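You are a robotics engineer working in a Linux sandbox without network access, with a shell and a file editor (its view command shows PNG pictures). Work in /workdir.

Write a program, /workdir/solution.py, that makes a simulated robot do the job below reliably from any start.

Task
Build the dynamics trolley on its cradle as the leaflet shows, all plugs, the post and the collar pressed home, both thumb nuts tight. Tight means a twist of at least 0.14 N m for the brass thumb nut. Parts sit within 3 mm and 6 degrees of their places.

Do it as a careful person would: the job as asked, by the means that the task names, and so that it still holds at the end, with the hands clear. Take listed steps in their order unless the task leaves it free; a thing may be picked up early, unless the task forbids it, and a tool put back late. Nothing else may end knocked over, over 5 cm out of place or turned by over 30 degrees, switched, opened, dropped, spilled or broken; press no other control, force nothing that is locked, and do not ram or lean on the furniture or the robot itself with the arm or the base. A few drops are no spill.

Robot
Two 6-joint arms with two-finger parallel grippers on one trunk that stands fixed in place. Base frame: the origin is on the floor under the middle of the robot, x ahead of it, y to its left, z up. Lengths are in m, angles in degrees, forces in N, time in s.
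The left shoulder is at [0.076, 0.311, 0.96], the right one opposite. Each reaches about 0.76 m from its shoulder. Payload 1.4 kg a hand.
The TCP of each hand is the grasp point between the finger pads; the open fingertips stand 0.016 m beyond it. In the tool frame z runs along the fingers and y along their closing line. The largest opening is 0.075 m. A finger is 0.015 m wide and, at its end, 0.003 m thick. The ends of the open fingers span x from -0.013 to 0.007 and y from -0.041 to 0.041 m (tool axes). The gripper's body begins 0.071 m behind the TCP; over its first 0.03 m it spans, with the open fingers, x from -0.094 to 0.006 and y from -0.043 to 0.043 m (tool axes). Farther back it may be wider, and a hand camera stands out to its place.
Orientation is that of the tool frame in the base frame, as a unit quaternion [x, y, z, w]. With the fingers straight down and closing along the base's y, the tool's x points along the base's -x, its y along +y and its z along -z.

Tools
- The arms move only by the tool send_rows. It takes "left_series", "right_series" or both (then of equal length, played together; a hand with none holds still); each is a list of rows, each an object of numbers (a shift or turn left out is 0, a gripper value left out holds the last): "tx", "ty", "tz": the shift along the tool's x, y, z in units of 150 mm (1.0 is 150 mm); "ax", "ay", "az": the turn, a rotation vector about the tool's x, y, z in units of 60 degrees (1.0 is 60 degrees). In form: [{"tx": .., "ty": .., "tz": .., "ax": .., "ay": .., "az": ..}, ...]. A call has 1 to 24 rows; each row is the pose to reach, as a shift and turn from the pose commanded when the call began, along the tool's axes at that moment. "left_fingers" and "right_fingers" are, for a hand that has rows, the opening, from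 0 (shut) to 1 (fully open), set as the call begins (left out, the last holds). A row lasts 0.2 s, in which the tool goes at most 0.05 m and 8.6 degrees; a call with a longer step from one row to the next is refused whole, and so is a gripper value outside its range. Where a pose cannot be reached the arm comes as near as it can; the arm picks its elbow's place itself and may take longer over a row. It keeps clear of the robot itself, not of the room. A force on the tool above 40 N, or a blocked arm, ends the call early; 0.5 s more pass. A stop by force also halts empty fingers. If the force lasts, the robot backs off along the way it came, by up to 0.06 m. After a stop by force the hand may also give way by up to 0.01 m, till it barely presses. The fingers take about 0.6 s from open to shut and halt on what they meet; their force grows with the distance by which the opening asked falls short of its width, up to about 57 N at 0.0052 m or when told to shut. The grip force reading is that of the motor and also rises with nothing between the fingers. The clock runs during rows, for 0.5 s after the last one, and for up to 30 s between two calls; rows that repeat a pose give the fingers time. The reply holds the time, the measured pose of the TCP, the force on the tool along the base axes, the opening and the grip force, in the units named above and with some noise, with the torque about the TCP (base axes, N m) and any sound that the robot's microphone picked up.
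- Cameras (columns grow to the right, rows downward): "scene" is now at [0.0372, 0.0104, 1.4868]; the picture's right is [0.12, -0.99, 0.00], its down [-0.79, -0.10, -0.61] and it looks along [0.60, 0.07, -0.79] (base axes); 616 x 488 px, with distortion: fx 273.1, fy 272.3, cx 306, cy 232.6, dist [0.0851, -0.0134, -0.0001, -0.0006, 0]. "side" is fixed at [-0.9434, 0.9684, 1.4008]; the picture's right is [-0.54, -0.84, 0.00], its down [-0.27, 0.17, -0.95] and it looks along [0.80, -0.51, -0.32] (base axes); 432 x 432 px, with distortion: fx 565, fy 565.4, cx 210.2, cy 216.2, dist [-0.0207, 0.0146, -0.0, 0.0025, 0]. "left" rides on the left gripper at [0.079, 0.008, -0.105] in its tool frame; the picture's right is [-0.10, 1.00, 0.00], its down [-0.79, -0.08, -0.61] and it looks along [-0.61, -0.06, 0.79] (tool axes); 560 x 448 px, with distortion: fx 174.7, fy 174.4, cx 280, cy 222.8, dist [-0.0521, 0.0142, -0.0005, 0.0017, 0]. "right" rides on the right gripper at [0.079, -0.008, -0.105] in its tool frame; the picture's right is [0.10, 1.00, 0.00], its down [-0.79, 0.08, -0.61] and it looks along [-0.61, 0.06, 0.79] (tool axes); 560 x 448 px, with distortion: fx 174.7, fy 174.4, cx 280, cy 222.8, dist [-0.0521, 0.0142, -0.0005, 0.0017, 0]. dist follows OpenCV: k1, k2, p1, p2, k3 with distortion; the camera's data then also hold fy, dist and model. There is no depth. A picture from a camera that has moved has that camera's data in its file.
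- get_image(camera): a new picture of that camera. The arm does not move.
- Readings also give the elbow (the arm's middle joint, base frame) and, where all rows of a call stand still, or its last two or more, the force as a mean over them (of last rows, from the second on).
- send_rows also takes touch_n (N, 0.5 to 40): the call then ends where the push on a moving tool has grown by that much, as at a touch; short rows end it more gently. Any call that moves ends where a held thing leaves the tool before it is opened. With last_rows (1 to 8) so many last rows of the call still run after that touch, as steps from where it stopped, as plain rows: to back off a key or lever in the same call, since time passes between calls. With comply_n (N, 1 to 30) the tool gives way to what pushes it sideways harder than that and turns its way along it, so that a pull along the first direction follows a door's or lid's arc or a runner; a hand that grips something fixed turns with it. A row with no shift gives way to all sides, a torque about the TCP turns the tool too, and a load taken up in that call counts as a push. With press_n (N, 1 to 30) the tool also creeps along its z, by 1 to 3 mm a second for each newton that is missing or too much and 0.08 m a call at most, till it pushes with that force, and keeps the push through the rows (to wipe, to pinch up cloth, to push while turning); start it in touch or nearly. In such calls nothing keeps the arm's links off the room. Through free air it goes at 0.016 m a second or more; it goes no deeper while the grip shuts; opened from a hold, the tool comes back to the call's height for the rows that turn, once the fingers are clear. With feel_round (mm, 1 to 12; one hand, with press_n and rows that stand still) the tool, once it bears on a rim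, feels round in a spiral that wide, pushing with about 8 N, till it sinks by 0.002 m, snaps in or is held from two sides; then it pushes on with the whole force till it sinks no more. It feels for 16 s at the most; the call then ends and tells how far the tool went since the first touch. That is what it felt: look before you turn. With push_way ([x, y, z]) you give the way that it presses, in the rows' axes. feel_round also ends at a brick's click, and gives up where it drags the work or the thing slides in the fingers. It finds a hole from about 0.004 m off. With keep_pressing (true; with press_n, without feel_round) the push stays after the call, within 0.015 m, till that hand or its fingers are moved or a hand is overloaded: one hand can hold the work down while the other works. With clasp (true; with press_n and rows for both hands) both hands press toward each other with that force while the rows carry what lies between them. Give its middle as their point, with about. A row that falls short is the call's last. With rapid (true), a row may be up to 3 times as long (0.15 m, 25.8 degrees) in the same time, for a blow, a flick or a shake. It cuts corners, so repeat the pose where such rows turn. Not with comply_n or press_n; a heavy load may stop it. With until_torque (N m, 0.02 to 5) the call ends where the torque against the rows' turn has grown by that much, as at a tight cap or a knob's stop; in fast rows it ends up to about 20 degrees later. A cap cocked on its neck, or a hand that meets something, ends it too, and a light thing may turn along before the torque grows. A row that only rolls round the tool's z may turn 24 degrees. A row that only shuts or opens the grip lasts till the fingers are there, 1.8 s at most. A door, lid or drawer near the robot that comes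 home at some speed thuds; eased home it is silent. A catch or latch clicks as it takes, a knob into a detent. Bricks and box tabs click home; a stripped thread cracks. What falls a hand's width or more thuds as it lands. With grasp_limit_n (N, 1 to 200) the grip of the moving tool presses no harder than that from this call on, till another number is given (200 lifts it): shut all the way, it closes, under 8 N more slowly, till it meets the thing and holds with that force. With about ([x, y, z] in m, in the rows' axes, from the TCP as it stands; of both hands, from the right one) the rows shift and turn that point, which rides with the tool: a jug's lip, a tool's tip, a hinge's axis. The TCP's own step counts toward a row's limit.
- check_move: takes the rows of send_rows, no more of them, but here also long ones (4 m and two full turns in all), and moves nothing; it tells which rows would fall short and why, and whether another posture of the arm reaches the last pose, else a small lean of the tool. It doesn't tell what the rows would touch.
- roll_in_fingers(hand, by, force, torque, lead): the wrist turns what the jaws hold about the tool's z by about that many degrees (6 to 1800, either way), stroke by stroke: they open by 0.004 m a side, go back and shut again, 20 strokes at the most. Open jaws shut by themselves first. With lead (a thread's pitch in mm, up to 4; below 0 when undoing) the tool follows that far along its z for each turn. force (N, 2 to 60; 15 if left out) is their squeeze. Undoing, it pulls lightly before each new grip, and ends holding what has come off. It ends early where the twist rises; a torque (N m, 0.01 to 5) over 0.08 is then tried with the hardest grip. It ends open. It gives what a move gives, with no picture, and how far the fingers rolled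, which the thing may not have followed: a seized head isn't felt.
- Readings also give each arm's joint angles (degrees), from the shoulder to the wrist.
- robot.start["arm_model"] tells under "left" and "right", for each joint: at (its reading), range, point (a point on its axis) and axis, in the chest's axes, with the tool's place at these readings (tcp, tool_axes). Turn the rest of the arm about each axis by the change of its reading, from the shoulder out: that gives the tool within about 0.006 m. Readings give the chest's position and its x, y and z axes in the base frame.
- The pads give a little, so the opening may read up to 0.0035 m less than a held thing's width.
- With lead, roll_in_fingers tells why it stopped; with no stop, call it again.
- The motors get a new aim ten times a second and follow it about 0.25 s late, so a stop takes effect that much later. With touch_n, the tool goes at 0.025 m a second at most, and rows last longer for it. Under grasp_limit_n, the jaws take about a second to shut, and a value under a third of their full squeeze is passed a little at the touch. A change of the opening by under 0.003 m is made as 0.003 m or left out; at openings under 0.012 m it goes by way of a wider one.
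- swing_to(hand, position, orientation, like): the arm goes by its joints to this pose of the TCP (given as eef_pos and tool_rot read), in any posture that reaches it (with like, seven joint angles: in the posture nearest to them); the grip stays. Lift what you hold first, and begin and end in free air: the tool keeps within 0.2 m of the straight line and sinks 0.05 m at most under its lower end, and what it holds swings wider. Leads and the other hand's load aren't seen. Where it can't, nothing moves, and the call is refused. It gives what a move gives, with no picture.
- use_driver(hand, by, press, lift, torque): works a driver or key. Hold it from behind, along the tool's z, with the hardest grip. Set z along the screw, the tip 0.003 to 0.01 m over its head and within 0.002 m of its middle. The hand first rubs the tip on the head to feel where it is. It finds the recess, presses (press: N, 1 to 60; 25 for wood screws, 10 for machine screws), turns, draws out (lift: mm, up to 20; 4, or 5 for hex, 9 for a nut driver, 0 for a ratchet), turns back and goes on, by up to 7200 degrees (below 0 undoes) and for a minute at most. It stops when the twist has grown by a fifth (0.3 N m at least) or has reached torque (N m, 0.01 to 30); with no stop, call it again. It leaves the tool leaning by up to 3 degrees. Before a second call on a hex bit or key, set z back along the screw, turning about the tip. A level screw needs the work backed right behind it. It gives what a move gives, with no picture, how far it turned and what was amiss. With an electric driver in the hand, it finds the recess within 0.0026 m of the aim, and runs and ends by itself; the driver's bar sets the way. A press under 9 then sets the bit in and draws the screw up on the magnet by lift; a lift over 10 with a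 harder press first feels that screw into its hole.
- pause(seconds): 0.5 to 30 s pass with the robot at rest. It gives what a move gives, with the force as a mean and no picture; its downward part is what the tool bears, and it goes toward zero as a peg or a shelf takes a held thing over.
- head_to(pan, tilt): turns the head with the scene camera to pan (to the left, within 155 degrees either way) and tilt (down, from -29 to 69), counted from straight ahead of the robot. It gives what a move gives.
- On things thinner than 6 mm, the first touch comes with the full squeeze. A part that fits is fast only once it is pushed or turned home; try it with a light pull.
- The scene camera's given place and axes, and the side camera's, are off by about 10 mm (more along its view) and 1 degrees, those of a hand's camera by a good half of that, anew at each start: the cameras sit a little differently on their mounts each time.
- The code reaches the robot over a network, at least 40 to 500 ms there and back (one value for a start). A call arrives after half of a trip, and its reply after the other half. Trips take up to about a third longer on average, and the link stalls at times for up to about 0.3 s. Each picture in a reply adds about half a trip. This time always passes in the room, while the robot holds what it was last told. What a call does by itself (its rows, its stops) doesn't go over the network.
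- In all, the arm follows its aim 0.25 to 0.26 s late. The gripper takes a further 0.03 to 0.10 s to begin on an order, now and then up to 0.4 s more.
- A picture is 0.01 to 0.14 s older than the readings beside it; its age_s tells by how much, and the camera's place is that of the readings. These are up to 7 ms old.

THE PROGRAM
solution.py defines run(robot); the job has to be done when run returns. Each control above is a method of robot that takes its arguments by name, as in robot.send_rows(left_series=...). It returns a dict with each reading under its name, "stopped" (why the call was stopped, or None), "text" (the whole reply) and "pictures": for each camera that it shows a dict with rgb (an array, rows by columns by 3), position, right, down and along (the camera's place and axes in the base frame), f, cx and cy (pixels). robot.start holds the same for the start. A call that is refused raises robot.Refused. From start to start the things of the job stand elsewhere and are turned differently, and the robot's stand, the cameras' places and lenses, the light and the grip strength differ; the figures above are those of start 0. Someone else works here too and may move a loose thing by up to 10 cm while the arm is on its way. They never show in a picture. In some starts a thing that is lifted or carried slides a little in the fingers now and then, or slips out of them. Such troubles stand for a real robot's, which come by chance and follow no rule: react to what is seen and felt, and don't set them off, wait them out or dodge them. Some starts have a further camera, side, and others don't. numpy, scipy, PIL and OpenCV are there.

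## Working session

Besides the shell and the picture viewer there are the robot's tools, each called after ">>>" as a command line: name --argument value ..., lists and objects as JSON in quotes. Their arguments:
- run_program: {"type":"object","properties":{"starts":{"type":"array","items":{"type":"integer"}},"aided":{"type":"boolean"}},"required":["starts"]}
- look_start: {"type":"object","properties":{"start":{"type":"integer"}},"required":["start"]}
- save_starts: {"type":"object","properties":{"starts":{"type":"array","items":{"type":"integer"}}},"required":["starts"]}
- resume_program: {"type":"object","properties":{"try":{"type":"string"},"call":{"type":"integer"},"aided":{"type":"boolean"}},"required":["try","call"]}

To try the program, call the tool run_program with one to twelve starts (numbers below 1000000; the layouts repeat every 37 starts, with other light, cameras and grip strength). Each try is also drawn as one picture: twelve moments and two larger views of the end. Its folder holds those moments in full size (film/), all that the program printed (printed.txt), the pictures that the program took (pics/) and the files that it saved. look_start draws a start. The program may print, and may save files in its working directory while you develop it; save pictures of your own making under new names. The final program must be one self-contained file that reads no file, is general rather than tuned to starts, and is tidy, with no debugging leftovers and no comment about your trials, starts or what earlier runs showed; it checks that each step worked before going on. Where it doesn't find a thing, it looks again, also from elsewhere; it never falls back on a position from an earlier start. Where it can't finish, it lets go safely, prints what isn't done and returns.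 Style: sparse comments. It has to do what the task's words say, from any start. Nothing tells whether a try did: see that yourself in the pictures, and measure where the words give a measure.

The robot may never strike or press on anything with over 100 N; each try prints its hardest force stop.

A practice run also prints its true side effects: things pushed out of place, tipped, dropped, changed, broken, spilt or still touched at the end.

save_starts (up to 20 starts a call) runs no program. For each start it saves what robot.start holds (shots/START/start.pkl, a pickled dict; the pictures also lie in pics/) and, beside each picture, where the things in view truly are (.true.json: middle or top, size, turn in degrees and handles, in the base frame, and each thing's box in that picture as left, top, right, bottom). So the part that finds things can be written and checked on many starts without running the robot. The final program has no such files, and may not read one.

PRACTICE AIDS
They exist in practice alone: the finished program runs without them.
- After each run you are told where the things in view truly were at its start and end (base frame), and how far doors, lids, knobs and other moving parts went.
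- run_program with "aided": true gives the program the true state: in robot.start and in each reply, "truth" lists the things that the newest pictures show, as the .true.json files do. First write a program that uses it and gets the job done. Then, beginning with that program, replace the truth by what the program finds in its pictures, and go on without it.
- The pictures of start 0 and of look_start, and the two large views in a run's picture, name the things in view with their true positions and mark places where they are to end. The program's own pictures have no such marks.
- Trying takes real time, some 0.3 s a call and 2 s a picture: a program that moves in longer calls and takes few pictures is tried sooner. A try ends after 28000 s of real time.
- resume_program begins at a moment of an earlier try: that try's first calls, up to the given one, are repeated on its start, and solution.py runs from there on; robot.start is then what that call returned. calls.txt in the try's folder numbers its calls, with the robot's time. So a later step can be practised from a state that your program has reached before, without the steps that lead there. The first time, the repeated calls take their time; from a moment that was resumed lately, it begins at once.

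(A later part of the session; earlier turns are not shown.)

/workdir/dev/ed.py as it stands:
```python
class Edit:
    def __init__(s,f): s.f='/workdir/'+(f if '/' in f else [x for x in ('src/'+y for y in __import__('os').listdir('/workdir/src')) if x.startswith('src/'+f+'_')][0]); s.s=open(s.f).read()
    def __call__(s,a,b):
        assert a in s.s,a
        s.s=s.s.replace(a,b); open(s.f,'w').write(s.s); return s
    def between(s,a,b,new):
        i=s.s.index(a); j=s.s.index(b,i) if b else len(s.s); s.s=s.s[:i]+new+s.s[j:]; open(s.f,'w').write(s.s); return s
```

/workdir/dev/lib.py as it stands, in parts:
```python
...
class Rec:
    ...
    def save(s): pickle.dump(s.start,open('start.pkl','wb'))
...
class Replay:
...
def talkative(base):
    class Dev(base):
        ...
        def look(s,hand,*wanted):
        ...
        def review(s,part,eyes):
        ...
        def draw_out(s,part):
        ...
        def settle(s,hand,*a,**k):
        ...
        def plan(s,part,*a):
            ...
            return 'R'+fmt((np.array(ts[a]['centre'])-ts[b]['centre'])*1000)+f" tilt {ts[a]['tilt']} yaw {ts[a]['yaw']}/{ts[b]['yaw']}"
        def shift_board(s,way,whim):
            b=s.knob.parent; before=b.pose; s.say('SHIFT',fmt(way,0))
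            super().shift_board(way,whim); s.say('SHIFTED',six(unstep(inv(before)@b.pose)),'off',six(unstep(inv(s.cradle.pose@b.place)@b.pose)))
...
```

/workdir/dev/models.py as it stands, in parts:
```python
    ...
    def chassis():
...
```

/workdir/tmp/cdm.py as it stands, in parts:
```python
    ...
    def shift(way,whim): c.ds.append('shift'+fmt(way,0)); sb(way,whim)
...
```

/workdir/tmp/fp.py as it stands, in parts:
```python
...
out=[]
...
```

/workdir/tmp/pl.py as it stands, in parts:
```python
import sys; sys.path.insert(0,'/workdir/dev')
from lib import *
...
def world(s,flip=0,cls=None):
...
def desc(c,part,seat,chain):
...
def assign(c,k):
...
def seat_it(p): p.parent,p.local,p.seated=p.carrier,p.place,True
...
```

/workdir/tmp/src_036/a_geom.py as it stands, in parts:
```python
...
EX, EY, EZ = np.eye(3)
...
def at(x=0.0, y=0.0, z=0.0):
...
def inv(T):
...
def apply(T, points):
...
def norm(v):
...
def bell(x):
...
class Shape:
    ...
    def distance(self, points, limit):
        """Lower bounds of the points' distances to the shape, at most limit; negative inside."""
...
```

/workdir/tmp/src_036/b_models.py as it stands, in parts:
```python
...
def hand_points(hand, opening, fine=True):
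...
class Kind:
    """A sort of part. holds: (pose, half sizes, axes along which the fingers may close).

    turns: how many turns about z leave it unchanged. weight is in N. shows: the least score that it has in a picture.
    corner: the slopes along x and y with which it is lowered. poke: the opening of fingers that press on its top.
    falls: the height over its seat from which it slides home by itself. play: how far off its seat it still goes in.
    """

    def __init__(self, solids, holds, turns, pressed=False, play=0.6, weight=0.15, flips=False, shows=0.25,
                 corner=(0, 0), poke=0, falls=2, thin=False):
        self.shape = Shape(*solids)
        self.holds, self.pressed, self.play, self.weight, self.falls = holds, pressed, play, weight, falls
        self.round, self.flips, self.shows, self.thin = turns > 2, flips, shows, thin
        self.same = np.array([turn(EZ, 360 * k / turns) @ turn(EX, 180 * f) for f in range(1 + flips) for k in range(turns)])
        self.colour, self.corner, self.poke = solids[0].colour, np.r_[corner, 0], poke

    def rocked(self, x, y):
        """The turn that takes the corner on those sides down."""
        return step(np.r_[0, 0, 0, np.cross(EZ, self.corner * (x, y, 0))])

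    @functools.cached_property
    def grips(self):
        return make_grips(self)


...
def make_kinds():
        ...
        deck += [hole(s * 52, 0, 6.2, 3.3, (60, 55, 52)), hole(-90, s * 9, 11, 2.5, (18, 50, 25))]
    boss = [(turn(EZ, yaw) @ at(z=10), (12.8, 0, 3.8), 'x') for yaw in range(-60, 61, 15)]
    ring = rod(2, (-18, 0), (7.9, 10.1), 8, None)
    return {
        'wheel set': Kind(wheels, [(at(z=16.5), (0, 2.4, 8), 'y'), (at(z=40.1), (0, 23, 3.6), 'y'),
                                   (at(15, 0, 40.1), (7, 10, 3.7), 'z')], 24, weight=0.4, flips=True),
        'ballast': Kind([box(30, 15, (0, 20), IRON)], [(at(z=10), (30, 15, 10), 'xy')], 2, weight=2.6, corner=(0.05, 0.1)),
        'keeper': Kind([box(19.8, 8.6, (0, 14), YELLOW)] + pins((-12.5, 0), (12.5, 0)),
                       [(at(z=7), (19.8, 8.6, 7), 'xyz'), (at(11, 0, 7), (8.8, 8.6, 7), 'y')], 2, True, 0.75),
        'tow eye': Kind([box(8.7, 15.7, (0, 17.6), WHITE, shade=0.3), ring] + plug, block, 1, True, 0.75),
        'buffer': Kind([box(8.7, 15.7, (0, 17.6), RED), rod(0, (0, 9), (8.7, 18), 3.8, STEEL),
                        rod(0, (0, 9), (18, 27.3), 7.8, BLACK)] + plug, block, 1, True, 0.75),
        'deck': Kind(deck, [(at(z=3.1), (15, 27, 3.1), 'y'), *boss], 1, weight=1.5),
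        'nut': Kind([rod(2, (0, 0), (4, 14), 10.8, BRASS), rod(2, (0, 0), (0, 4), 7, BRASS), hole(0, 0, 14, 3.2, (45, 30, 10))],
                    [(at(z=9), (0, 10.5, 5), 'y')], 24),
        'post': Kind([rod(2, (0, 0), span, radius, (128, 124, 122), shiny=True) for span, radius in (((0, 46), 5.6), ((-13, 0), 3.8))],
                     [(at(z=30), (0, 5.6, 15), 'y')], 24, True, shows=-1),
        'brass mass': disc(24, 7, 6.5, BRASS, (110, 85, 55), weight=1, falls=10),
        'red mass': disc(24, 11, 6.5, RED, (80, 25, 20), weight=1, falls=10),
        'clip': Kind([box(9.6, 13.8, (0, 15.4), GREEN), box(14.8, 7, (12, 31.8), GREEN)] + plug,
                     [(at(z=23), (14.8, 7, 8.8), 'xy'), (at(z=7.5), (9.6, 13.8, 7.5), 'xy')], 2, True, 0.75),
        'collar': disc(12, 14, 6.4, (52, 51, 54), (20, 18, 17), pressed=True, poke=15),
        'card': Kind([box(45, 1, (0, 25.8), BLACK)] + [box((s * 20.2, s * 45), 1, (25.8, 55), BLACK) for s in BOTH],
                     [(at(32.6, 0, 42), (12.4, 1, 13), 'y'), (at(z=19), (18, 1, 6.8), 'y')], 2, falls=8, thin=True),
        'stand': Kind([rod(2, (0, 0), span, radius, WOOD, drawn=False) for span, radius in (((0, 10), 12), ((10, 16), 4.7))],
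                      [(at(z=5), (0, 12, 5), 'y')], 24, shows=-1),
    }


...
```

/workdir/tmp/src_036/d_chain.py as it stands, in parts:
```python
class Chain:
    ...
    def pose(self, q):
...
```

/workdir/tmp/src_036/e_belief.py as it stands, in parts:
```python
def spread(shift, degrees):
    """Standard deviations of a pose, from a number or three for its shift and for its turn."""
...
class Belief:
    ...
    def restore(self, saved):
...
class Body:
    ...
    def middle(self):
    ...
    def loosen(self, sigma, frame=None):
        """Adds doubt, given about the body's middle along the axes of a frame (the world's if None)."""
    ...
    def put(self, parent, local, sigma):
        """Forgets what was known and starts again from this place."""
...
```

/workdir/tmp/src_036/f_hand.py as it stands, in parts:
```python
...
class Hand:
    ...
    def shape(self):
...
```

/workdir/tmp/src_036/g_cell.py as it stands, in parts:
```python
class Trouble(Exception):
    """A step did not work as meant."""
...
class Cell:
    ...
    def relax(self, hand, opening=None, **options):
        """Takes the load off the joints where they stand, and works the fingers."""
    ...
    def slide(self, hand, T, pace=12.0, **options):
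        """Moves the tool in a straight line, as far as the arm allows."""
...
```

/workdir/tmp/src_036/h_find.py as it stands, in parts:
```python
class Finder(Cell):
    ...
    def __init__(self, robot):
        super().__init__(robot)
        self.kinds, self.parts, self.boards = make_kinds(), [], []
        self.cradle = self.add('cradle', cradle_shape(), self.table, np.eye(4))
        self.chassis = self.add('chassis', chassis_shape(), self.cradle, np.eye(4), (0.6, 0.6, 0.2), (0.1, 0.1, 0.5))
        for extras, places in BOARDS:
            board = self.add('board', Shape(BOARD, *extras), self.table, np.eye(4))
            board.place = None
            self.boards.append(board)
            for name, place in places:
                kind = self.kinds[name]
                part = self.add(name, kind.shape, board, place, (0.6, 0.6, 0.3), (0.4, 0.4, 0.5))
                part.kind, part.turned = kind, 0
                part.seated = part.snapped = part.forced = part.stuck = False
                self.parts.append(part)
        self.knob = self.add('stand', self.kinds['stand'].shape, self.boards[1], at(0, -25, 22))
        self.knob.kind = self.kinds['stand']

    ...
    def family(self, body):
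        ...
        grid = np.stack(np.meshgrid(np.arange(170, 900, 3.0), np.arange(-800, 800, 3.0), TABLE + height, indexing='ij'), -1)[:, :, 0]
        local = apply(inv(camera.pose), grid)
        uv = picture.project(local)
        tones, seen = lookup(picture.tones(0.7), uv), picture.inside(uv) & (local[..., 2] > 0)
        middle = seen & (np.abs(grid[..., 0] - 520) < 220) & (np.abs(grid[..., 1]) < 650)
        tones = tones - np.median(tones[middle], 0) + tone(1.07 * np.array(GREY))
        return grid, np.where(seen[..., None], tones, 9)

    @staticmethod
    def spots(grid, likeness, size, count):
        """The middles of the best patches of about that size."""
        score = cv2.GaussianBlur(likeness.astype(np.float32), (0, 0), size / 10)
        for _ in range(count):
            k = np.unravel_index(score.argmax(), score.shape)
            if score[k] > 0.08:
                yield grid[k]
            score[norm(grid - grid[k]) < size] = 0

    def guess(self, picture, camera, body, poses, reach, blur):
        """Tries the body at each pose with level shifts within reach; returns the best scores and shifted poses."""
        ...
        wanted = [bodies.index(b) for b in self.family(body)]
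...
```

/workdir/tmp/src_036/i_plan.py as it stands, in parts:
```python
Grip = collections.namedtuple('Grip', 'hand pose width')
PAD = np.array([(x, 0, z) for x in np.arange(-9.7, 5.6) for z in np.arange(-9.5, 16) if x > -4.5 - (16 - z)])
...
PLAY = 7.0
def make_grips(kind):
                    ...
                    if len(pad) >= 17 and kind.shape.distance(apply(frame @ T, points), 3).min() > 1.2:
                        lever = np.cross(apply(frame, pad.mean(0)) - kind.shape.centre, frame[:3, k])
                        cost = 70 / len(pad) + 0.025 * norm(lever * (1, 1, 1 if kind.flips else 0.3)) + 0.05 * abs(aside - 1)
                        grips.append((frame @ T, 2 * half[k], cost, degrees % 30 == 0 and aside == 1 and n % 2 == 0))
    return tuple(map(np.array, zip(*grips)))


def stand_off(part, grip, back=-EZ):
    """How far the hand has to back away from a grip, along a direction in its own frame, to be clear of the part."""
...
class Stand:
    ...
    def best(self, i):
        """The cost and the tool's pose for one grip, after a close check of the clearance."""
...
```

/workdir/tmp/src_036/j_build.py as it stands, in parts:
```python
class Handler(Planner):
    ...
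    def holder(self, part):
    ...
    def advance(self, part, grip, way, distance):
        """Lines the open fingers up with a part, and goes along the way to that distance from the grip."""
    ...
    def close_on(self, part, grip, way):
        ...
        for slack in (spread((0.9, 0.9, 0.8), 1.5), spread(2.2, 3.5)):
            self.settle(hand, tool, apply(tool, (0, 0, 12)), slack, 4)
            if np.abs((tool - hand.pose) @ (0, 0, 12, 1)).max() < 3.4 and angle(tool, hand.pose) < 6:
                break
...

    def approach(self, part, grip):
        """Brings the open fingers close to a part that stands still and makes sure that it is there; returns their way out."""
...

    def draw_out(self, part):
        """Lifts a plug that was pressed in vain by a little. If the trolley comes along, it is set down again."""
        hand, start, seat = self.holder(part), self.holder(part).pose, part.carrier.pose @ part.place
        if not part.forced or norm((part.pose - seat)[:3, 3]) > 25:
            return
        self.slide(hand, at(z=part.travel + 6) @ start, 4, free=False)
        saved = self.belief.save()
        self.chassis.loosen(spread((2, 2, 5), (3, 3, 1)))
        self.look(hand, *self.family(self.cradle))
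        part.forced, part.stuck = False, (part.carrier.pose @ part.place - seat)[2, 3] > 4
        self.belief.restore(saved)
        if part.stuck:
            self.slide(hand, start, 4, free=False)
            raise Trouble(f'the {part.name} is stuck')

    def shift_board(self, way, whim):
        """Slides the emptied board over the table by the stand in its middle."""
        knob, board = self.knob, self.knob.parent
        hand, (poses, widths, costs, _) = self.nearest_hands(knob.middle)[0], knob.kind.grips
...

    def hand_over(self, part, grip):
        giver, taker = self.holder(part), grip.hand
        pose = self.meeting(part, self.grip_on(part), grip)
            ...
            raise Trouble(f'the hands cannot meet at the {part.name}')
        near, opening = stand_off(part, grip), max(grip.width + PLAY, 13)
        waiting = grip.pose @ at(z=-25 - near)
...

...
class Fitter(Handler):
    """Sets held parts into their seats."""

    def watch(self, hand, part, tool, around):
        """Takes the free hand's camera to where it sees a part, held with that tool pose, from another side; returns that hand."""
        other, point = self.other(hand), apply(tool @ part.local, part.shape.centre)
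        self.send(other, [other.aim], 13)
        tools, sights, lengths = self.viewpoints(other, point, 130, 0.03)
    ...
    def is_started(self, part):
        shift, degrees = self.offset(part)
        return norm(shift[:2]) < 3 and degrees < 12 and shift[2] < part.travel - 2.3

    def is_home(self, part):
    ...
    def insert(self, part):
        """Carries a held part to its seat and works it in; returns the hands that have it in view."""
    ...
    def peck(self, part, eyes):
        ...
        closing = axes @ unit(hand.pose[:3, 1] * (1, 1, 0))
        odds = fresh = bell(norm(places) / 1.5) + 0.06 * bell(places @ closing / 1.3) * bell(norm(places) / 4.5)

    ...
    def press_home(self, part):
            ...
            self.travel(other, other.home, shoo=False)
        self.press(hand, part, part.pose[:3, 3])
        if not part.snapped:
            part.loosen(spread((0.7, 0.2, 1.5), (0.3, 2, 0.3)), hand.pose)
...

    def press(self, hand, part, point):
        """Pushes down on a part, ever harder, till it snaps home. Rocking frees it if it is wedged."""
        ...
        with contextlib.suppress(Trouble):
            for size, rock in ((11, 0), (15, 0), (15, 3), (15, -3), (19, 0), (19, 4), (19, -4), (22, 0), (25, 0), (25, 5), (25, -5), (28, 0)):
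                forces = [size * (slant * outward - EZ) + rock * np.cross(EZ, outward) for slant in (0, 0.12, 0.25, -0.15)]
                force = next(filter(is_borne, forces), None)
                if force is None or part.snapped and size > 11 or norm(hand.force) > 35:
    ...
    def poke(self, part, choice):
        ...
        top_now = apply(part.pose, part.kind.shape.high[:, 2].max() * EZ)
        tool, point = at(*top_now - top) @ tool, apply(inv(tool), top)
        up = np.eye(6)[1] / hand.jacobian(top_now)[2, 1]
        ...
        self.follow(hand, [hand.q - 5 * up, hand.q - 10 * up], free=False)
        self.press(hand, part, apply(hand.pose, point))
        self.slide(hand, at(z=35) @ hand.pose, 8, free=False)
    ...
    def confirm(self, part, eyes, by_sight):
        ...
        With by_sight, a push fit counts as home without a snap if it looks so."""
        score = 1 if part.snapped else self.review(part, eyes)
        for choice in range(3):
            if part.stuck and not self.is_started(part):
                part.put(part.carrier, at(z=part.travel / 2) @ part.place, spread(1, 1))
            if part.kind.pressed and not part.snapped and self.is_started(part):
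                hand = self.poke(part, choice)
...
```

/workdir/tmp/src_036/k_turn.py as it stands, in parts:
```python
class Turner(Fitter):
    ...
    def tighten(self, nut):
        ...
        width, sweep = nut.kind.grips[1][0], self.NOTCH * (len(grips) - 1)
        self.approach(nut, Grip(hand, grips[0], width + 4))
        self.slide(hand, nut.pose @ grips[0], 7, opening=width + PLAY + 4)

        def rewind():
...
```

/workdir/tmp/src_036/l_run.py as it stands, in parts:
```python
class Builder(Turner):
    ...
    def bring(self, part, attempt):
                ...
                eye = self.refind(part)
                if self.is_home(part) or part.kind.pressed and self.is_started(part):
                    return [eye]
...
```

```bash
cd /workdir && cat > tmp/e50.py <<'E'
import sys; sys.path.insert(0,'/workdir/dev')
from ed import Edit
j=Edit('j')
j('''            self.settle(hand, tool, apply(tool, (0, 0, 12)), slack, 4)
            if np.abs''','''            if self.settle(hand, tool, apply(tool, (0, 0, 12)), slack, 4) * slack[0] > 2.2:
                self.relax(hand)
            if np.abs''')
j.between('    def draw_out(self, part):','    def shift_board','''    def draw_out(self, part):
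        """Lifts a plug that was pressed in vain by a little. If it holds back or the trolley comes along, it is set down again."""
        hand, start, seat = self.holder(part), self.holder(part).pose, part.carrier.pose @ part.place
        if not part.forced or norm((part.pose - seat)[:3, 3]) > 25:
            return
        self.slide(hand, at(z=part.travel + 6) @ start, 4, free=False)
        saved = self.belief.save()
        self.chassis.loosen(spread((2, 2, 5), (3, 3, 1)))
        self.look(hand, *self.family(self.cradle))
        dragged = (part.carrier.pose @ part.place - seat)[2, 3] > 4
        self.belief.restore(saved)
        part.forced = part.stuck = dragged or (hand.pose - start)[2, 3] < 0.5 * (part.travel + 6)
        if part.stuck:
            self.slide(hand, start, 4, free=False)
            self.chassis.loosen(spread((1.5, 1.5, 1), (0.7, 0.7, 1)))
            raise Trouble(f'the {part.name} is stuck')

''')
j('''    def hand_over(self, part, grip):
''','''    @staticmethod
    def widest(part, grip):
        """How far the fingers may open to take a part from the other hand."""
        openings = np.clip(grip.width + PLAY + np.array([9, 6, 3, 0]), 13, 75)
        tools = part.pose @ grip.pose @ np.array([[at(z=-z)] for z in range(0, 41, 8)])
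        points = apply(tools, hand_points(grip.hand.name, openings))
        gaps = np.min([body.shape.distance(apply(inv(body.pose), points), 4) for body in (part, part.parent)], (0, 1, 3))
        return openings[np.argmax(gaps > gaps[-1] - 0.2)]

    def hand_over(self, part, grip):
''')
j('near, opening = stand_off(part, grip), max(grip.width + PLAY, 13)','near, opening = stand_off(part, grip), self.widest(part, grip)')
j('return norm(shift[:2]) < 3 and degrees < 12 and shift[2] < part.travel - 2.3','return norm(shift[:2]) < 5 and degrees < 20 and shift[2] < part.travel - 2.3')
j('''        odds = fresh = bell(norm(places) / 1.5) + 0.06''','''        part.misses += 1
        odds = fresh = bell(norm(places) / min(0.7 + 0.8 * part.misses, 3.5)) + 0.06''')
j('part.misses','part.tries')
j('''        self.press(hand, part, part.pose[:3, 3])
''','''        # A block would swing in the fingers under a harder push, and is left to the fingertips.
        self.press(hand, part, part.pose[:3, 3], self.PUSHES if part.kind.round else self.PUSHES[:5])
''')
j('def press(self, hand, part, point):','def press(self, hand, part, point, pushes):')
j('''            for size, rock in ((11, 0), (15, 0), (15, 3), (15, -3), (19, 0), (19, 4), (19, -4), (22, 0), (25, 0), (25, 5), (25, -5), (28, 0)):
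                forces = [size * (slant * outward - EZ) + rock * np.cross(EZ, outward) for slant in (0, 0.12, 0.25, -0.15)]
''','''            for size, aside, out in pushes:
                forces = [(out + size * slant) * outward + aside * np.cross(EZ, outward) - size * EZ for slant in (0, 0.12, 0.25, -0.15)]
''')
j('''    """Sets held parts into their seats."""
''','''    """Sets held parts into their seats."""

    # In N: down, aside and outward.
    PUSHES = ((11, 0, 0), (15, 0, 0), (15, 3, 0), (15, -3, 0), (19, 0, 0), (19, 4, 0), (19, -4, 0), (19, 0, 4), (19, 0, -4),
              (22, 0, 0), (22, 4, 0), (22, -4, 0), (25, 0, 0), (28, 0, 0))
''')
j('self.press(hand, part, apply(hand.pose, point))','self.press(hand, part, apply(hand.pose, point), self.PUSHES)')
j('''        tool, point = at(*top_now - top) @ tool''','''        if not part.kind.round:
            top_now[:2] += np.clip(top - top_now, -3, 3)[:2]
        tool, point = at(*top_now - top) @ tool''')
j('''        score = 1 if part.snapped else self.review(part, eyes)
        for choice in range(3):
            if part.stuck and not self.is_started(part):
                part.put(part.carrier, at(z=part.travel / 2) @ part.place, spread(1, 1))
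''','''        stuck, part.stuck = part.stuck, False
        score = 1 if part.snapped or not eyes else self.review(part, eyes)
        for choice in range(3):
            if stuck and not self.is_started(part):
                part.put(part.carrier, at(z=part.travel / 2) @ part.place, spread(1, 1))
''')
Edit('h')('part.kind, part.turned = kind, 0','part.kind, part.turned, part.tries = kind, 0, 0')
Edit('l')('if self.is_home(part) or part.kind.pressed and self.is_started(part):','if self.is_home(part) or part.kind.pressed and self.is_started(part) and attempt % 3 != 2:')
k=Edit('k')
k('''        self.approach(nut, Grip(hand, grips[0], width + 4))
        self.slide(hand, nut.pose @ grips[0], 7, opening=width + PLAY + 4)
''','''        first = Grip(hand, grips[0], width + 4)
        self.advance(nut, first, self.approach(nut, first), 0)
''')
b=Edit('b')
b('''    falls: the height over its seat from which it slides home by itself. play: how far off its seat it still goes in.
''','''    falls: the height over its seat from which it slides home by itself. play: how far off its seat it still goes in.
    row: half the span of a plug's pins along x and y.
''')
b('''corner=(0, 0), poke=0, falls=2, thin=False):''','''corner=(0, 0), poke=0, falls=2, thin=False, row=np.inf):''')
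b('self.round, self.flips, self.shows, self.thin = turns > 2, flips, shows, thin','self.round, self.flips, self.shows, self.thin, self.row = turns > 2, flips, shows, thin, row')
b("(8.8, 8.6, 7), 'y')], 2, True, 0.75)","(8.8, 8.6, 7), 'y')], 2, True, 0.75, row=(12.5, 0))")
b("block, 1, True, 0.75)","block, 1, True, 0.75, row=(0, 9))")
b("(9.6, 13.8, 7.5), 'xy')], 2, True, 0.75)","(9.6, 13.8, 7.5), 'xy')], 2, True, 0.75, row=(0, 9))")
i=Edit('i')
i('''                        lever = np.cross(apply(frame, pad.mean(0)) - kind.shape.centre, frame[:3, k])
                        cost = 70 / len(pad) + 0.025 * norm(lever * (1, 1, 1 if kind.flips else 0.3)) + 0.05 * abs(aside - 1)
''','''                        middle = apply(frame, pad.mean(0))
                        lever = np.cross(middle - kind.shape.centre, frame[:3, k]) * (1, 1, 1 if kind.flips else 0.3)
                        overhang = norm(np.maximum(np.abs(middle[:2]) - kind.row, 0))
                        cost = 70 / len(pad) + 0.025 * norm(lever) + 0.12 * overhang + 0.05 * abs(aside - 1)
''')
E
python3 tmp/e50.py; grep -n "def apply" -A8 src/a_geom.py; cat tmp/pl.py | head -50
```

```text
55:def apply(T, points):
56-    if T.ndim == 2:
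57-        return np.asarray(points) @ T[:3, :3].T + T[:3, 3]
58-    return points @ np.swapaxes(T[..., :3, :3], -1, -2) + T[..., None, :3, 3]
59-
60-
61-def blend(A, B, share):
62-    return A @ step(unstep(inv(A) @ B) * share)
63-
import sys; sys.path.insert(0,'/workdir/dev')
from lib import *
LAY=pickle.load(open('/workdir/tmp/layouts.pkl','rb'))
st=pickle.load(open('/workdir/shots/0/start.pkl','rb'))
KINDS=make_kinds()
def world(s,flip=0,cls=None):
    class R: start=st
    c=(cls or Planner)(R()); L=LAY[s]
    C=L['C'].copy()
    if s in (8,12,13,14,15,21,25,34,36): C[:2,3]=min(3,round(((L['L'][0,3]+L['R'][0,3])/2+45-438)/50))*50+438, round((L['R'][1,3]+312)/50)*50
    for b,T in zip([c.cradle]+c.boards,(C,L['L'],L['R'])): b.local=at(z=-TABLE)@T
    for p in c.parts: p.kind=KINDS[p.name]
    c.table.shape,c.room.shape=room_shapes(*c.cradle.pose[:2,3])
    ks=[p for p in c.parts if p.name=='keeper']
    for k in L['keepers']:
        if k['centre'][2]<.755:
            p=ks.pop(); p.parent=c.table; p.local=at(k['centre'][0]*1000,k['centre'][1]*1000,8.6)@turn(EZ,k['yaw']+180*flip)@turn(EX,90)@at(z=-2)
    for h in c.hands: h.q=h.home
    return c
def desc(c,part,seat,chain):
    if chain is None: return 'NONE'
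    lean=lambda T:round(np.degrees(np.arccos(np.clip(-T[2,2],-1,1))))
    g=chain[-1]; S=Stand(c,g.hand,part,seat,g.pose[None],np.array([g.width]),part.travel+10,1); T=S.best(0)[1]
    return f"{lean(part.pose@chain[0].pose)}"+''.join(f"{g.hand.name[0].upper()}{'xyz'[np.abs(g.pose[:3,1]).argmax()] if not part.kind.round else ''}" for g in chain)+f"{lean(T)}"
def assign(c,k):
    name,carrier,place,travel=STEPS[k]
    part=[p for p in c.parts if p.name==name and not p.seated][0]
    part.carrier,part.place,part.travel=[b for b in c.things if b.name==carrier][0],place,travel
    return part
def seat_it(p): p.parent,p.local,p.seated=p.carrier,p.place,True
if __name__=='__main__':
  only=list(map(int,sys.argv[2].split(','))) if sys.argv[2]!='all' else range(17)
  for s in map(int,sys.argv[3:]):
    c=world(s,int(sys.argv[1])); out=[]; t=time.time()
    for k in range(17):
        part=assign(c,k)
        if k in only:
            t1=time.time(); cost,chain=c.plan(part); out.append(f"{part.name[:4]}{'_' if part.parent is c.table else ''}:{desc(c,part,part.carrier.pose@part.place,chain)}/{cost:.0f}"+(f'({time.time()-t1:.0f}s)' if time.time()-t1>8 else ''))
        seat_it(part)
    print(s,c.cradle.pose[:2,3].round(-1).astype(int),' '.join(out),round(time.time()-t),flush=True)
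```

```bash
cd /workdir/tmp && cat > pl3.py <<'E'
from pl import *
ROW={'keeper':(12.5,0)}
for s in map(int,sys.argv[1:]):
    c=world(s,0); out=[]; t=time.time()
    for k in range(17):
        part=assign(c,k)
        if k in (3,4,5,6,14):
            cost,chain=c.plan(part); g=chain[-1] if chain else None
            if g:
                pad=apply(g.pose,PAD); d=part.shape.distance(pad,1); pad=pad[d<0.01]
                oh=norm(np.maximum(np.abs(pad.mean(0)[:2])-ROW.get(part.name,(0,9)),0))
                out.append(f"{part.name[:4]}:{desc(c,part,part.carrier.pose@part.place,chain)}/{cost:.1f} a{len(pad)} o{oh:.0f}".ljust(30))
            else: out.append('NONE')
        seat_it(part)
    print(str(s).ljust(2),' '.join(out),flush=True)
E
L="1 7 4 26 3 8 10 12 0 5 6 17 2 9 11 14 16 21"
(SRC=/workdir/tmp/src_036 OMP_NUM_THREADS=1 python3 pl3.py $L > pl3a.txt &  OMP_NUM_THREADS=1 python3 pl3.py $L > pl3b.txt; wait); paste -d'\n' pl3a.txt pl3b.txt
```

```text
1  keep:40Ly40/3.7 a93 o0         keep:10LzRy20/7.3 a110 o2      tow :20Ry20/2.7 a108 o2        buff:0Ry0/1.2 a193 o1          clip:20Rx20/1.2 a284 o0       
1  keep:40Ly40/3.7 a93 o0         keep:10LzRy20/8.3 a110 o2      tow :20Ry20/2.8 a145 o1        buff:0Ry0/1.3 a193 o1          clip:20Rx20/1.2 a284 o0       
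7  keep:0LxRy0/6.4 a177 o0        keep:50RzLy20/8.6 a122 o0      tow :40Ry40/3.8 a105 o4        buff:0Ry0/1.0 a193 o1          clip:40Ry40/3.1 a192 o4       
7  keep:0LxRy0/7.0 a177 o0        keep:50RzLy20/9.4 a122 o0      tow :40Ry40/4.2 a105 o4        buff:0Ry0/1.1 a193 o1          clip:40Ry40/3.3 a193 o0       
4  keep:30Ry30/3.2 a82 o2         keep:0Ly0/1.1 a129 o0          tow :20Ry20/3.3 a108 o2        buff:0Ry0/1.2 a193 o1          clip:20Rx20/1.3 a284 o0       
4  keep:30Ry30/3.4 a82 o2         keep:0Ly0/1.1 a129 o0          tow :20Ry20/3.5 a164 o1        buff:0Ry0/1.3 a193 o1          clip:20Rx20/1.3 a284 o0       
26 keep:30Ly30/2.6 a92 o0         keep:0Ly0/1.1 a129 o0          tow :30Ry30/3.5 a107 o3        buff:0Ry0/1.1 a193 o1          clip:30Rx30/2.2 a273 o0       
26 keep:30Ly30/2.6 a92 o0         keep:0Ly0/1.1 a129 o0          tow :30Ry30/3.7 a148 o0        buff:0Ry0/1.2 a193 o1          clip:30Rx30/2.2 a273 o0       
3  keep:20LxRy30/6.2 a143 o0      keep:0LzRyLy0/8.6 a177 o0      tow :60Ly60/8.2 a151 o1        buff:20Ry20/1.9 a145 o1        clip:40Ly40/5.3 a91 o3        
3  keep:20LxRy30/6.5 a143 o0      keep:0LzRyLy0/9.2 a177 o0      tow :60Ly60/8.3 a151 o1        buff:20Ry20/2.0 a145 o1        clip:50Lx50/5.3 a226 o0       
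8  keep:30Ly30/2.7 a92 o0         keep:0Ly0/1.2 a129 o0          tow :50Rx50/11.2 a46 o4        buff:10Ry10/1.5 a160 o0        clip:40Ly40/3.7 a176 o7       
8  keep:30Ly30/2.7 a92 o0         keep:0Ly0/1.2 a129 o0          tow :50Rx50/11.6 a46 o4        buff:10Ry10/1.6 a160 o0        clip:40Ly40/4.4 a192 o4       
10 keep:30Ly30/2.7 a92 o0         keep:0Ly0/1.2 a129 o0          tow :50Ry50/8.7 a49 o6         buff:10Ry10/1.3 a160 o0        clip:50Ry50/4.6 a189 o5       
10 keep:30Ly30/2.7 a92 o0         keep:0Ly0/1.2 a129 o0          tow :50Ry50/9.1 a115 o0        buff:10Ry10/1.3 a160 o0        clip:50Ry50/5.1 a203 o1       
12 keep:30Ly30/2.7 a92 o0         keep:30Lx60/6.1 a75 o4         tow :50Ry50/8.9 a49 o6         buff:10Ry10/1.3 a160 o0        clip:50Ry50/4.6 a189 o5       
12 keep:30Ly30/2.7 a92 o0         keep:30Lx60/6.5 a75 o4         tow :50Ry50/9.4 a115 o0        buff:10Ry10/1.4 a160 o0        clip:50Ry50/5.1 a203 o1       
0  keep:40Lx50/5.7 a42 o6         keep:10LxRyLy40/20.0 a114 o0   tow :50RyLy40/10.8 a96 o8      buff:20Ry20/3.4 a166 o2        clip:50Lx50/4.4 a226 o0       
0  keep:40Lx50/6.4 a42 o6         keep:20LzRyLy0/20.8 a177 o0    tow :60RyLy20/11.5 a124 o6     buff:20Ry20/3.6 a166 o2        clip:50Lx50/4.4 a226 o0       
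5  keep:40Rx40/5.2 a72 o2         keep:50Lx40/5.3 a41 o5         tow :30Rx30/4.5 a43 o3         buff:0Ry0/2.2 a193 o1          clip:30Rx30/2.0 a236 o0       
5  keep:40Rx40/5.5 a72 o2         keep:50Lx40/5.9 a41 o5         tow :30Rx30/4.8 a45 o1         buff:0Ry0/2.3 a193 o1          clip:30Rx30/2.0 a236 o0       
6  keep:10LxRy40/8.5 a106 o0      keep:40Lx50/5.7 a42 o6         tow :50RyLy40/11.1 a96 o8      buff:20Ry20/2.5 a166 o2        clip:60Rx60/8.6 a65 o0        
6  keep:10LxRy40/9.1 a106 o0      keep:40Lx50/6.4 a42 o6         NONE buff:20Ry20/2.6 a166 o2        clip:60Rx60/8.6 a65 o0        
17 keep:30Lx30/3.4 a81 o3         keep:0Ly0/1.3 a129 o0          tow :50RyLy40/10.8 a96 o8      buff:20Ry20/3.2 a166 o2        clip:50Lx50/4.7 a226 o0       
17 keep:20Ly20/3.6 a121 o0        keep:0Ly0/1.3 a129 o0          tow :60RyLy20/12.2 a124 o6     buff:20Ry20/3.4 a166 o2        clip:50Lx50/4.7 a226 o0       
2  keep:50Lx50/5.5 a72 o3         keep:30Lx30/3.3 a81 o3         tow :10RxLxRxLx20/15.5 a39 o2  buff:30Rx30/4.2 a40 o2         clip:50RxLx60/10.6 a39 o3     
2  keep:50Lx50/5.9 a72 o3         keep:30Lx30/3.7 a81 o3         tow :10RxLxRxLx20/16.2 a39 o2  buff:30Rx30/4.4 a40 o2         clip:50RxLx60/10.9 a39 o3     
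9  keep:60Lx60/7.2 a75 o4         keep:50RxLx30/10.6 a36 o5      tow :20RxLxRxLx30/15.8 a45 o1  buff:30Rx30/4.2 a40 o2         clip:60Rx60/7.6 a65 o0        
9  keep:60Lx60/7.5 a84 o1         keep:50RxLx30/12.2 a27 o4      tow :20RxLxRxLx30/16.5 a45 o1  buff:30Rx30/4.5 a40 o2         clip:60Rx60/7.6 a65 o0        
11 keep:50Lx50/5.6 a72 o3         keep:30Lx30/3.4 a81 o3         tow :20RxLxRxLx20/15.6 a39 o2  buff:30Rx30/4.2 a40 o2         clip:50RxLx60/11.2 a39 o3     
11 keep:50Lx50/5.9 a72 o3         keep:30Lx30/3.8 a81 o3         tow :20RxLxRxLx20/16.3 a39 o2  buff:30Rx30/4.4 a40 o2         clip:50RxLx60/11.6 a39 o3     
14 keep:50Lx50/5.5 a72 o3         keep:30Lx30/3.3 a81 o3         tow :30RxLxRxLx20/15.6 a39 o2  buff:30Rx30/4.3 a40 o2         clip:50RxLx60/11.2 a39 o3     
14 keep:50Lx50/5.9 a72 o3         keep:30Lx30/3.7 a81 o3         tow :30RxLxRxLx20/16.4 a39 o2  buff:30Rx30/4.5 a40 o2         clip:50RxLx60/11.5 a39 o3     
16 keep:60Lx60/6.8 a75 o4         keep:30Lx30/3.3 a81 o3         tow :20RxLxRxLx30/15.8 a45 o1  buff:30Rx30/4.2 a40 o2         clip:60Rx60/7.6 a65 o0        
16 keep:60Lx60/7.3 a75 o4         keep:30Lx30/3.7 a81 o3         tow :20RxLxRxLx30/16.5 a45 o1  buff:30Rx30/4.5 a40 o2         clip:60Rx60/7.6 a65 o0        
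21 keep:60Ry60/11.7 a129 o0       keep:0LzRx50/8.6 a42 o6        tow :50Rx50/6.2 a33 o4         buff:30Rx30/4.2 a40 o2         clip:50Rx50/3.9 a226 o0       
21 keep:60Ry60/11.7 a129 o0       keep:0LzRx50/9.6 a42 o6        tow :50Rx50/6.7 a33 o4         buff:30Rx30/4.4 a40 o2         clip:50Rx50/3.9 a226 o0       
```

```bash
cd /workdir && grep -n "\.grips\b" src/*.py dev/*.py && cat > tmp/e51.py <<'E'
import sys; sys.path.insert(0,'/workdir/dev')
from ed import Edit
i=Edit('i')
i('''Grip = collections.namedtuple('Grip', 'hand pose width')
''','''Grip = collections.namedtuple('Grip', 'hand pose width')
Grips = collections.namedtuple('Grips', 'poses widths costs plain overhangs')
''')
i('''    """Tool poses in the part's frame with their widths, costs that grow as the hold gets poorer, and a thinned choice."""''',
'''    """Tool poses in the part's frame with their widths and with costs that grow as the hold gets poorer.

    plain marks a thinned choice; overhangs tell how far beside a plug's pins the pads bear."""''')
i('''                        overhang = norm(np.maximum(np.abs(middle[:2]) - kind.row, 0))
                        cost = 70 / len(pad) + 0.025 * norm(lever) + 0.12 * overhang + 0.05 * abs(aside - 1)
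                        grips.append((frame @ T, 2 * half[k], cost, degrees % 30 == 0 and aside == 1 and n % 2 == 0))
    return tuple(map(np.array, zip(*grips)))''','''                        cost = 70 / len(pad) + 0.025 * norm(lever) + 0.05 * abs(aside - 1)
                        plain = degrees % 30 == 0 and aside == 1 and n % 2 == 0
                        grips.append((frame @ T, 2 * half[k], cost, plain, norm(np.maximum(np.abs(middle[:2]) - kind.row, 0))))
    return Grips(*map(np.array, zip(*grips)))''')
i('poses, widths, costs, plain = kind.grips','poses, widths, costs, plain, overhangs = kind.grips')
i('''        queue, order, starts, best''','''        for stand in seats.values():
            stand.costs[:len(overhangs)] += 0.12 * overhangs[:, None]
        queue, order, starts, best''')
i('while queue and queue[0][0] < best[0] and len(done) < 150:','while queue and queue[0][0] < best[0]:')
i('if not last and (grip.hand, i) in done:','if not last and ((grip.hand, i) in done or len(done) >= 150):')
j=Edit('j')
j('(poses, widths, costs, _) =','(poses, widths, costs, *_) =')
j('self.PUSHES[:5]','self.PUSHES[:4]')
k=Edit('k')
k('poses, widths, costs, _ = nut','poses, widths, costs, *_ = nut')
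k('nut.kind.grips[1][0]','nut.kind.grips.widths[0]')
Edit('l')('poses, widths, costs, _ = card','poses, widths, costs, *_ = card')
E
python3 tmp/e51.py; cd tmp; (OMP_NUM_THREADS=1 python3 pl3.py 1 7 4 26 3 8 10 12 0 > pl3b.txt &  OMP_NUM_THREADS=1 python3 pl3.py 5 6 17 2 9 11 14 16 21 > pl3c.txt; wait); cat pl3b.txt pl3c.txt
```

```text
src/i_plan.py:94:        poses, widths, costs, plain = kind.grips
src/j_build.py:109:        hand, (poses, widths, costs, _) = self.nearest_hands(knob.middle)[0], knob.kind.grips
src/j_build.py:134:        poses, widths, *_ = card.kind.grips
src/k_turn.py:10:        poses, widths, costs, _ = nut.kind.grips
src/k_turn.py:47:        width, sweep = nut.kind.grips[1][0], self.NOTCH * (len(grips) - 1)
src/l_run.py:104:        poses, widths, costs, _ = card.kind.grips
1  keep:40Ly40/3.7 a93 o0         keep:10LzRy20/7.6 a110 o2      tow :20Ry20/2.8 a145 o1        buff:0Ry0/1.3 a193 o1          clip:20Rx20/1.2 a284 o0       
7  keep:0LxRy0/6.4 a177 o0        keep:50RzLy20/8.6 a122 o0      tow :40Ry40/4.2 a105 o4        buff:0Ry0/1.1 a193 o1          clip:40Ry40/3.3 a193 o0       
4  keep:30Ry30/3.4 a82 o2         keep:0Ly0/1.1 a129 o0          tow :20Ry20/3.5 a164 o1        buff:0Ry0/1.3 a193 o1          clip:20Rx20/1.3 a284 o0       
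26 keep:30Ly30/2.6 a92 o0         keep:0Ly0/1.1 a129 o0          tow :30Ry30/3.7 a148 o0        buff:0Ry0/1.2 a193 o1          clip:30Rx30/2.2 a273 o0       
3  keep:20LxRy30/6.2 a143 o0      keep:0LzRyLy0/8.6 a177 o0      tow :60Ly60/8.3 a151 o1        buff:20Ry20/2.0 a145 o1        clip:50Lx50/5.3 a226 o0       
8  keep:30Ly30/2.7 a92 o0         keep:0Ly0/1.2 a129 o0          tow :50Rx50/11.6 a46 o4        buff:10Ry10/1.6 a160 o0        clip:40Ly40/4.4 a192 o4       
10 keep:30Ly30/2.7 a92 o0         keep:0Ly0/1.2 a129 o0          tow :50Ry50/9.1 a115 o0        buff:10Ry10/1.3 a160 o0        clip:50Ry50/5.1 a203 o1       
12 keep:30Ly30/2.7 a92 o0         keep:30Lx60/6.5 a75 o4         tow :50Ry50/9.4 a115 o0        buff:10Ry10/1.4 a160 o0        clip:50Ry50/5.1 a203 o1       
0  keep:40Lx50/6.4 a42 o6         keep:10LxRyLy40/20.0 a114 o0   tow :50RyLy40/13.5 a19 o6      buff:20Ry20/3.6 a166 o2        clip:50Lx50/4.4 a226 o0       
5  keep:40Rx40/5.5 a72 o2         keep:50Lx40/5.9 a41 o5         tow :30Rx30/4.8 a45 o1         buff:0Ry0/2.3 a193 o1          clip:30Rx30/2.0 a236 o0       
6  keep:10LxRy40/8.5 a106 o0      keep:40Lx50/6.4 a42 o6         tow :10RxLxRxLy0/13.7 a65 o0   buff:20Ry20/2.6 a166 o2        clip:60Rx60/8.6 a65 o0        
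17 keep:20Ly20/3.6 a121 o0        keep:0Ly0/1.3 a129 o0          tow :30RyLy50/12.1 a64 o12     buff:20Ry20/3.4 a166 o2        clip:50Lx50/4.7 a226 o0       
2  keep:50Lx50/5.9 a72 o3         keep:30Lx30/3.7 a81 o3         tow :10RxLxRxLx20/15.8 a39 o2  buff:30Rx30/4.4 a40 o2         clip:50RxLx60/10.9 a39 o3     
9  keep:60Lx60/7.5 a84 o1         keep:50RxLx30/11.8 a27 o4      tow :20RxLxRxLx30/16.0 a45 o1  buff:30Rx30/4.5 a40 o2         clip:60Rx60/7.6 a65 o0        
11 keep:50Lx50/5.9 a72 o3         keep:30Lx30/3.8 a81 o3         tow :20RxLxRxLx20/15.9 a39 o2  buff:30Rx30/4.4 a40 o2         clip:50RxLx60/11.6 a39 o3     
14 keep:50Lx50/5.9 a72 o3         keep:30Lx30/3.7 a81 o3         tow :30RxLxRxLx20/15.9 a39 o2  buff:30Rx30/4.5 a40 o2         clip:50RxLx60/11.5 a39 o3     
16 keep:60Lx60/7.3 a75 o4         keep:30Lx30/3.7 a81 o3         tow :20RxLxRxLx30/16.0 a45 o1  buff:30Rx30/4.5 a40 o2         clip:60Rx60/7.6 a65 o0        
21 keep:60Ry60/11.7 a129 o0       keep:0LzRx50/9.3 a42 o6        tow :50Rx50/6.7 a33 o4         buff:30Rx30/4.4 a40 o2         clip:50Rx50/3.9 a226 o0       
```

```bash
cd /workdir && python3 - <<'E'
import sys; sys.path.insert(0,'/workdir/dev')
from ed import Edit
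i=Edit('i')
i('ends = {h: seats[h].choice(costs, 70) for h','ends = {h: seats[h].choice(costs, 160) for h')
E
cd tmp; sed -i 's/a{len(pad)} o{oh:.0f}"/a{len(pad)} o{oh:.0f} {time.time()-t:.0f}s"/; s/cost,chain=c.plan(part); g=/t=time.time(); cost,chain=c.plan(part); g=/' pl3.py; time (OMP_NUM_THREADS=1 python3 pl3.py 0 3 20 29 31 2 7 > pl3b.txt &  OMP_NUM_THREADS=1 python3 pl3.py 6 17 32 34 9 21 > pl3c.txt; wait); cat pl3b.txt pl3c.txt
```

```text
0  keep:40Lx50/6.4 a42 o6 3s      keep:10LxRyLy40/20.0 a114 o0 3s tow :50RyLy40/13.5 a19 o6 7s   buff:20Ry20/3.6 a166 o2 2s     clip:50Lx50/4.4 a226 o0 3s    
3  keep:20LxRy30/6.2 a143 o0 2s   keep:0LzRyLy0/8.6 a177 o0 4s   tow :60Ly60/8.3 a151 o1 1s     buff:20Ry20/2.0 a145 o1 0s     clip:50Lx50/5.3 a226 o0 2s    
20 keep:40Lx40/5.0 a72 o2 2s      keep:60Lx30/7.1 a36 o5 2s      tow :10RxLxRxLy0/13.9 a65 o0 6s buff:20Rx20/4.1 a52 o2 0s      clip:60Rx60/8.5 a65 o0 2s     
29 keep:40Ry40/3.9 a93 o0 1s      keep:30Lx60/6.7 a75 o4 1s      tow :40Rx40/5.6 a45 o1 0s      buff:20Rx20/4.1 a52 o2 0s      clip:40Rx40/2.7 a230 o0 0s    
31 keep:20Ly20/3.6 a121 o0 0s     keep:0Ly0/1.3 a129 o0 0s       tow :20RxLxRxLy30/14.0 a148 o0 4s buff:30Rx30/4.4 a40 o2 0s      clip:60Lx60/8.1 a65 o0 2s     
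2  keep:50Lx50/5.9 a72 o3 1s      keep:30Lx30/3.7 a81 o3 0s      tow :10RxLxRxLx20/15.8 a39 o2 2s buff:30Rx30/4.4 a40 o2 0s      clip:50RxLx60/10.9 a39 o3 1s  
7  keep:0LxRy0/6.4 a177 o0 2s     keep:50RzLy20/8.6 a122 o0 2s   tow :40Ry40/4.2 a105 o4 0s     buff:0Ry0/1.1 a193 o1 0s       clip:40Ry40/3.3 a193 o0 0s    
6  keep:10LxRy40/8.5 a106 o0 3s   keep:40Lx50/6.4 a42 o6 1s      tow :10RxLxRxLy0/13.7 a65 o0 9s buff:20Ry20/2.6 a166 o2 3s     clip:60Rx60/8.6 a65 o0 5s     
17 keep:20Ly20/3.6 a121 o0 1s     keep:0Ly0/1.3 a129 o0 0s       tow :30RyLy50/12.1 a64 o12 1s  buff:20Ry20/3.4 a166 o2 0s     clip:50Lx50/4.7 a226 o0 0s    
32 keep:40Ry40/4.4 a73 o1 1s      keep:20Ly20/2.8 a121 o0 0s     tow :40Rx40/5.5 a45 o1 1s      buff:0Ry0/1.2 a193 o1 0s       clip:40Rx40/2.7 a262 o0 0s    
34 keep:20Ly20/3.5 a121 o0 0s     keep:0LzRyLy0/8.8 a177 o0 4s   tow :50RyLy40/12.6 a19 o6 3s   buff:20Ry20/3.5 a166 o2 0s     clip:50Lx50/4.3 a226 o0 1s    
9  keep:60Lx60/7.5 a84 o1 1s      keep:50RxLx30/11.8 a27 o4 1s   tow :20RxLxRxLx30/16.0 a45 o1 1s buff:30Rx30/4.5 a40 o2 0s      clip:60Rx60/7.6 a65 o0 1s     
21 keep:60Ry60/11.7 a129 o0 1s    keep:0LzRx50/9.3 a42 o6 1s     tow :50Rx50/6.7 a33 o4 0s      buff:30Rx30/4.4 a40 o2 0s      clip:50Rx50/3.9 a226 o0 0s    
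real	0m59.012s
user	1m23.461s
sys	0m0.463s
```

```bash
cd /workdir && python3 - <<'E'
import sys; sys.path.insert(0,'/workdir/dev')
from ed import Edit
i=Edit('i')
i('''        for stand in seats.values():
            stand.costs[:len(overhangs)] += 0.12 * overhangs[:, None]
''','''        for stand in seats.values():
            stand.costs += 0.12 * overhangs[:, None]
''')
i('costs, plain = np.r_[costs, 0], np.r_[plain, False]','costs, plain, overhangs = np.r_[costs, 0], np.r_[plain, False], np.r_[overhangs, 0]')
i('ends = {h: seats[h].choice(costs, 160) for h','ends = {h: seats[h].choice(costs - 0.12 * overhangs, 90) for h')
E
cd tmp; time (OMP_NUM_THREADS=1 python3 pl3.py 0 3 20 29 31 2 7 > pl3b.txt &  OMP_NUM_THREADS=1 python3 pl3.py 6 17 32 34 9 21 > pl3c.txt; wait); cat pl3b.txt pl3c.txt
```

```text
0  keep:40Lx50/6.4 a42 o6 4s      keep:10LxRyLy40/20.0 a114 o0 4s tow :50RyLy40/11.5 a96 o8 2s   buff:20Ry20/3.6 a166 o2 2s     clip:50Lx50/4.4 a226 o0 2s    
3  keep:20LxRy30/6.2 a143 o0 2s   keep:0LzRyLy0/8.6 a177 o0 3s   tow :60Ly60/8.3 a151 o1 1s     buff:20Ry20/2.0 a145 o1 0s     clip:50Lx50/5.3 a226 o0 2s    
20 keep:40Lx40/5.0 a72 o2 1s      keep:60Lx30/7.1 a36 o5 1s      tow :10RxLxRxLy0/13.9 a65 o0 5s buff:20Rx20/4.1 a52 o2 0s      clip:60Rx60/8.5 a65 o0 2s     
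29 keep:40Ry40/3.9 a93 o0 1s      keep:30Lx60/6.7 a75 o4 1s      tow :40Rx40/5.6 a45 o1 1s      buff:20Rx20/4.1 a52 o2 0s      clip:40Rx40/2.7 a230 o0 1s    
31 keep:20Ly20/3.6 a121 o0 1s     keep:0Ly0/1.3 a129 o0 0s       tow :50RyLy40/13.2 a96 o8 2s   buff:30Rx30/4.4 a40 o2 0s      clip:60Lx60/8.1 a65 o0 2s     
2  keep:50Lx50/5.9 a72 o3 1s      keep:30Lx30/3.7 a81 o3 0s      tow :10RxLxRxLx20/15.8 a39 o2 2s buff:30Rx30/4.4 a40 o2 0s      clip:50RxLx60/10.9 a39 o3 1s  
7  keep:0LxRy0/6.4 a177 o0 1s     keep:50RzLy20/8.6 a122 o0 1s   tow :40Ry40/4.2 a105 o4 0s     buff:0Ry0/1.1 a193 o1 0s       clip:40Ry40/3.3 a193 o0 0s    
6  keep:10LxRy40/8.5 a106 o0 4s   keep:40Lx50/6.4 a42 o6 1s      tow :50RyLy40/11.8 a96 o8 2s   buff:20Ry20/2.6 a166 o2 2s     clip:60Rx60/8.6 a65 o0 3s     
17 keep:20Ly20/3.6 a121 o0 0s     keep:0Ly0/1.3 a129 o0 0s       tow :50RyLy40/11.5 a96 o8 1s   buff:20Ry20/3.4 a166 o2 0s     clip:50Lx50/4.7 a226 o0 0s    
32 keep:40Ry40/4.4 a73 o1 1s      keep:20Ly20/2.8 a121 o0 0s     tow :40Rx40/5.5 a45 o1 0s      buff:0Ry0/1.2 a193 o1 0s       clip:40Rx40/2.7 a262 o0 0s    
34 keep:20Ly20/3.5 a121 o0 0s     keep:0LzRyLy0/8.8 a177 o0 5s   tow :50RyLy40/10.6 a96 o8 1s   buff:20Ry20/3.5 a166 o2 0s     clip:50Lx50/4.3 a226 o0 0s    
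9  keep:60Lx60/7.5 a84 o1 1s      keep:50RxLx30/11.2 a36 o5 1s   tow :20RxLxRxLx30/16.0 a45 o1 1s buff:30Rx30/4.5 a40 o2 0s      clip:60Rx60/7.6 a65 o0 1s     
21 keep:60Ry60/11.7 a129 o0 2s    keep:0LzRx50/9.3 a42 o6 1s     tow :50Rx50/6.7 a33 o4 0s      buff:30Rx30/4.4 a40 o2 0s      clip:50Rx50/3.9 a226 o0 0s    
real	0m49.254s
user	1m11.096s
sys	0m0.486s
```

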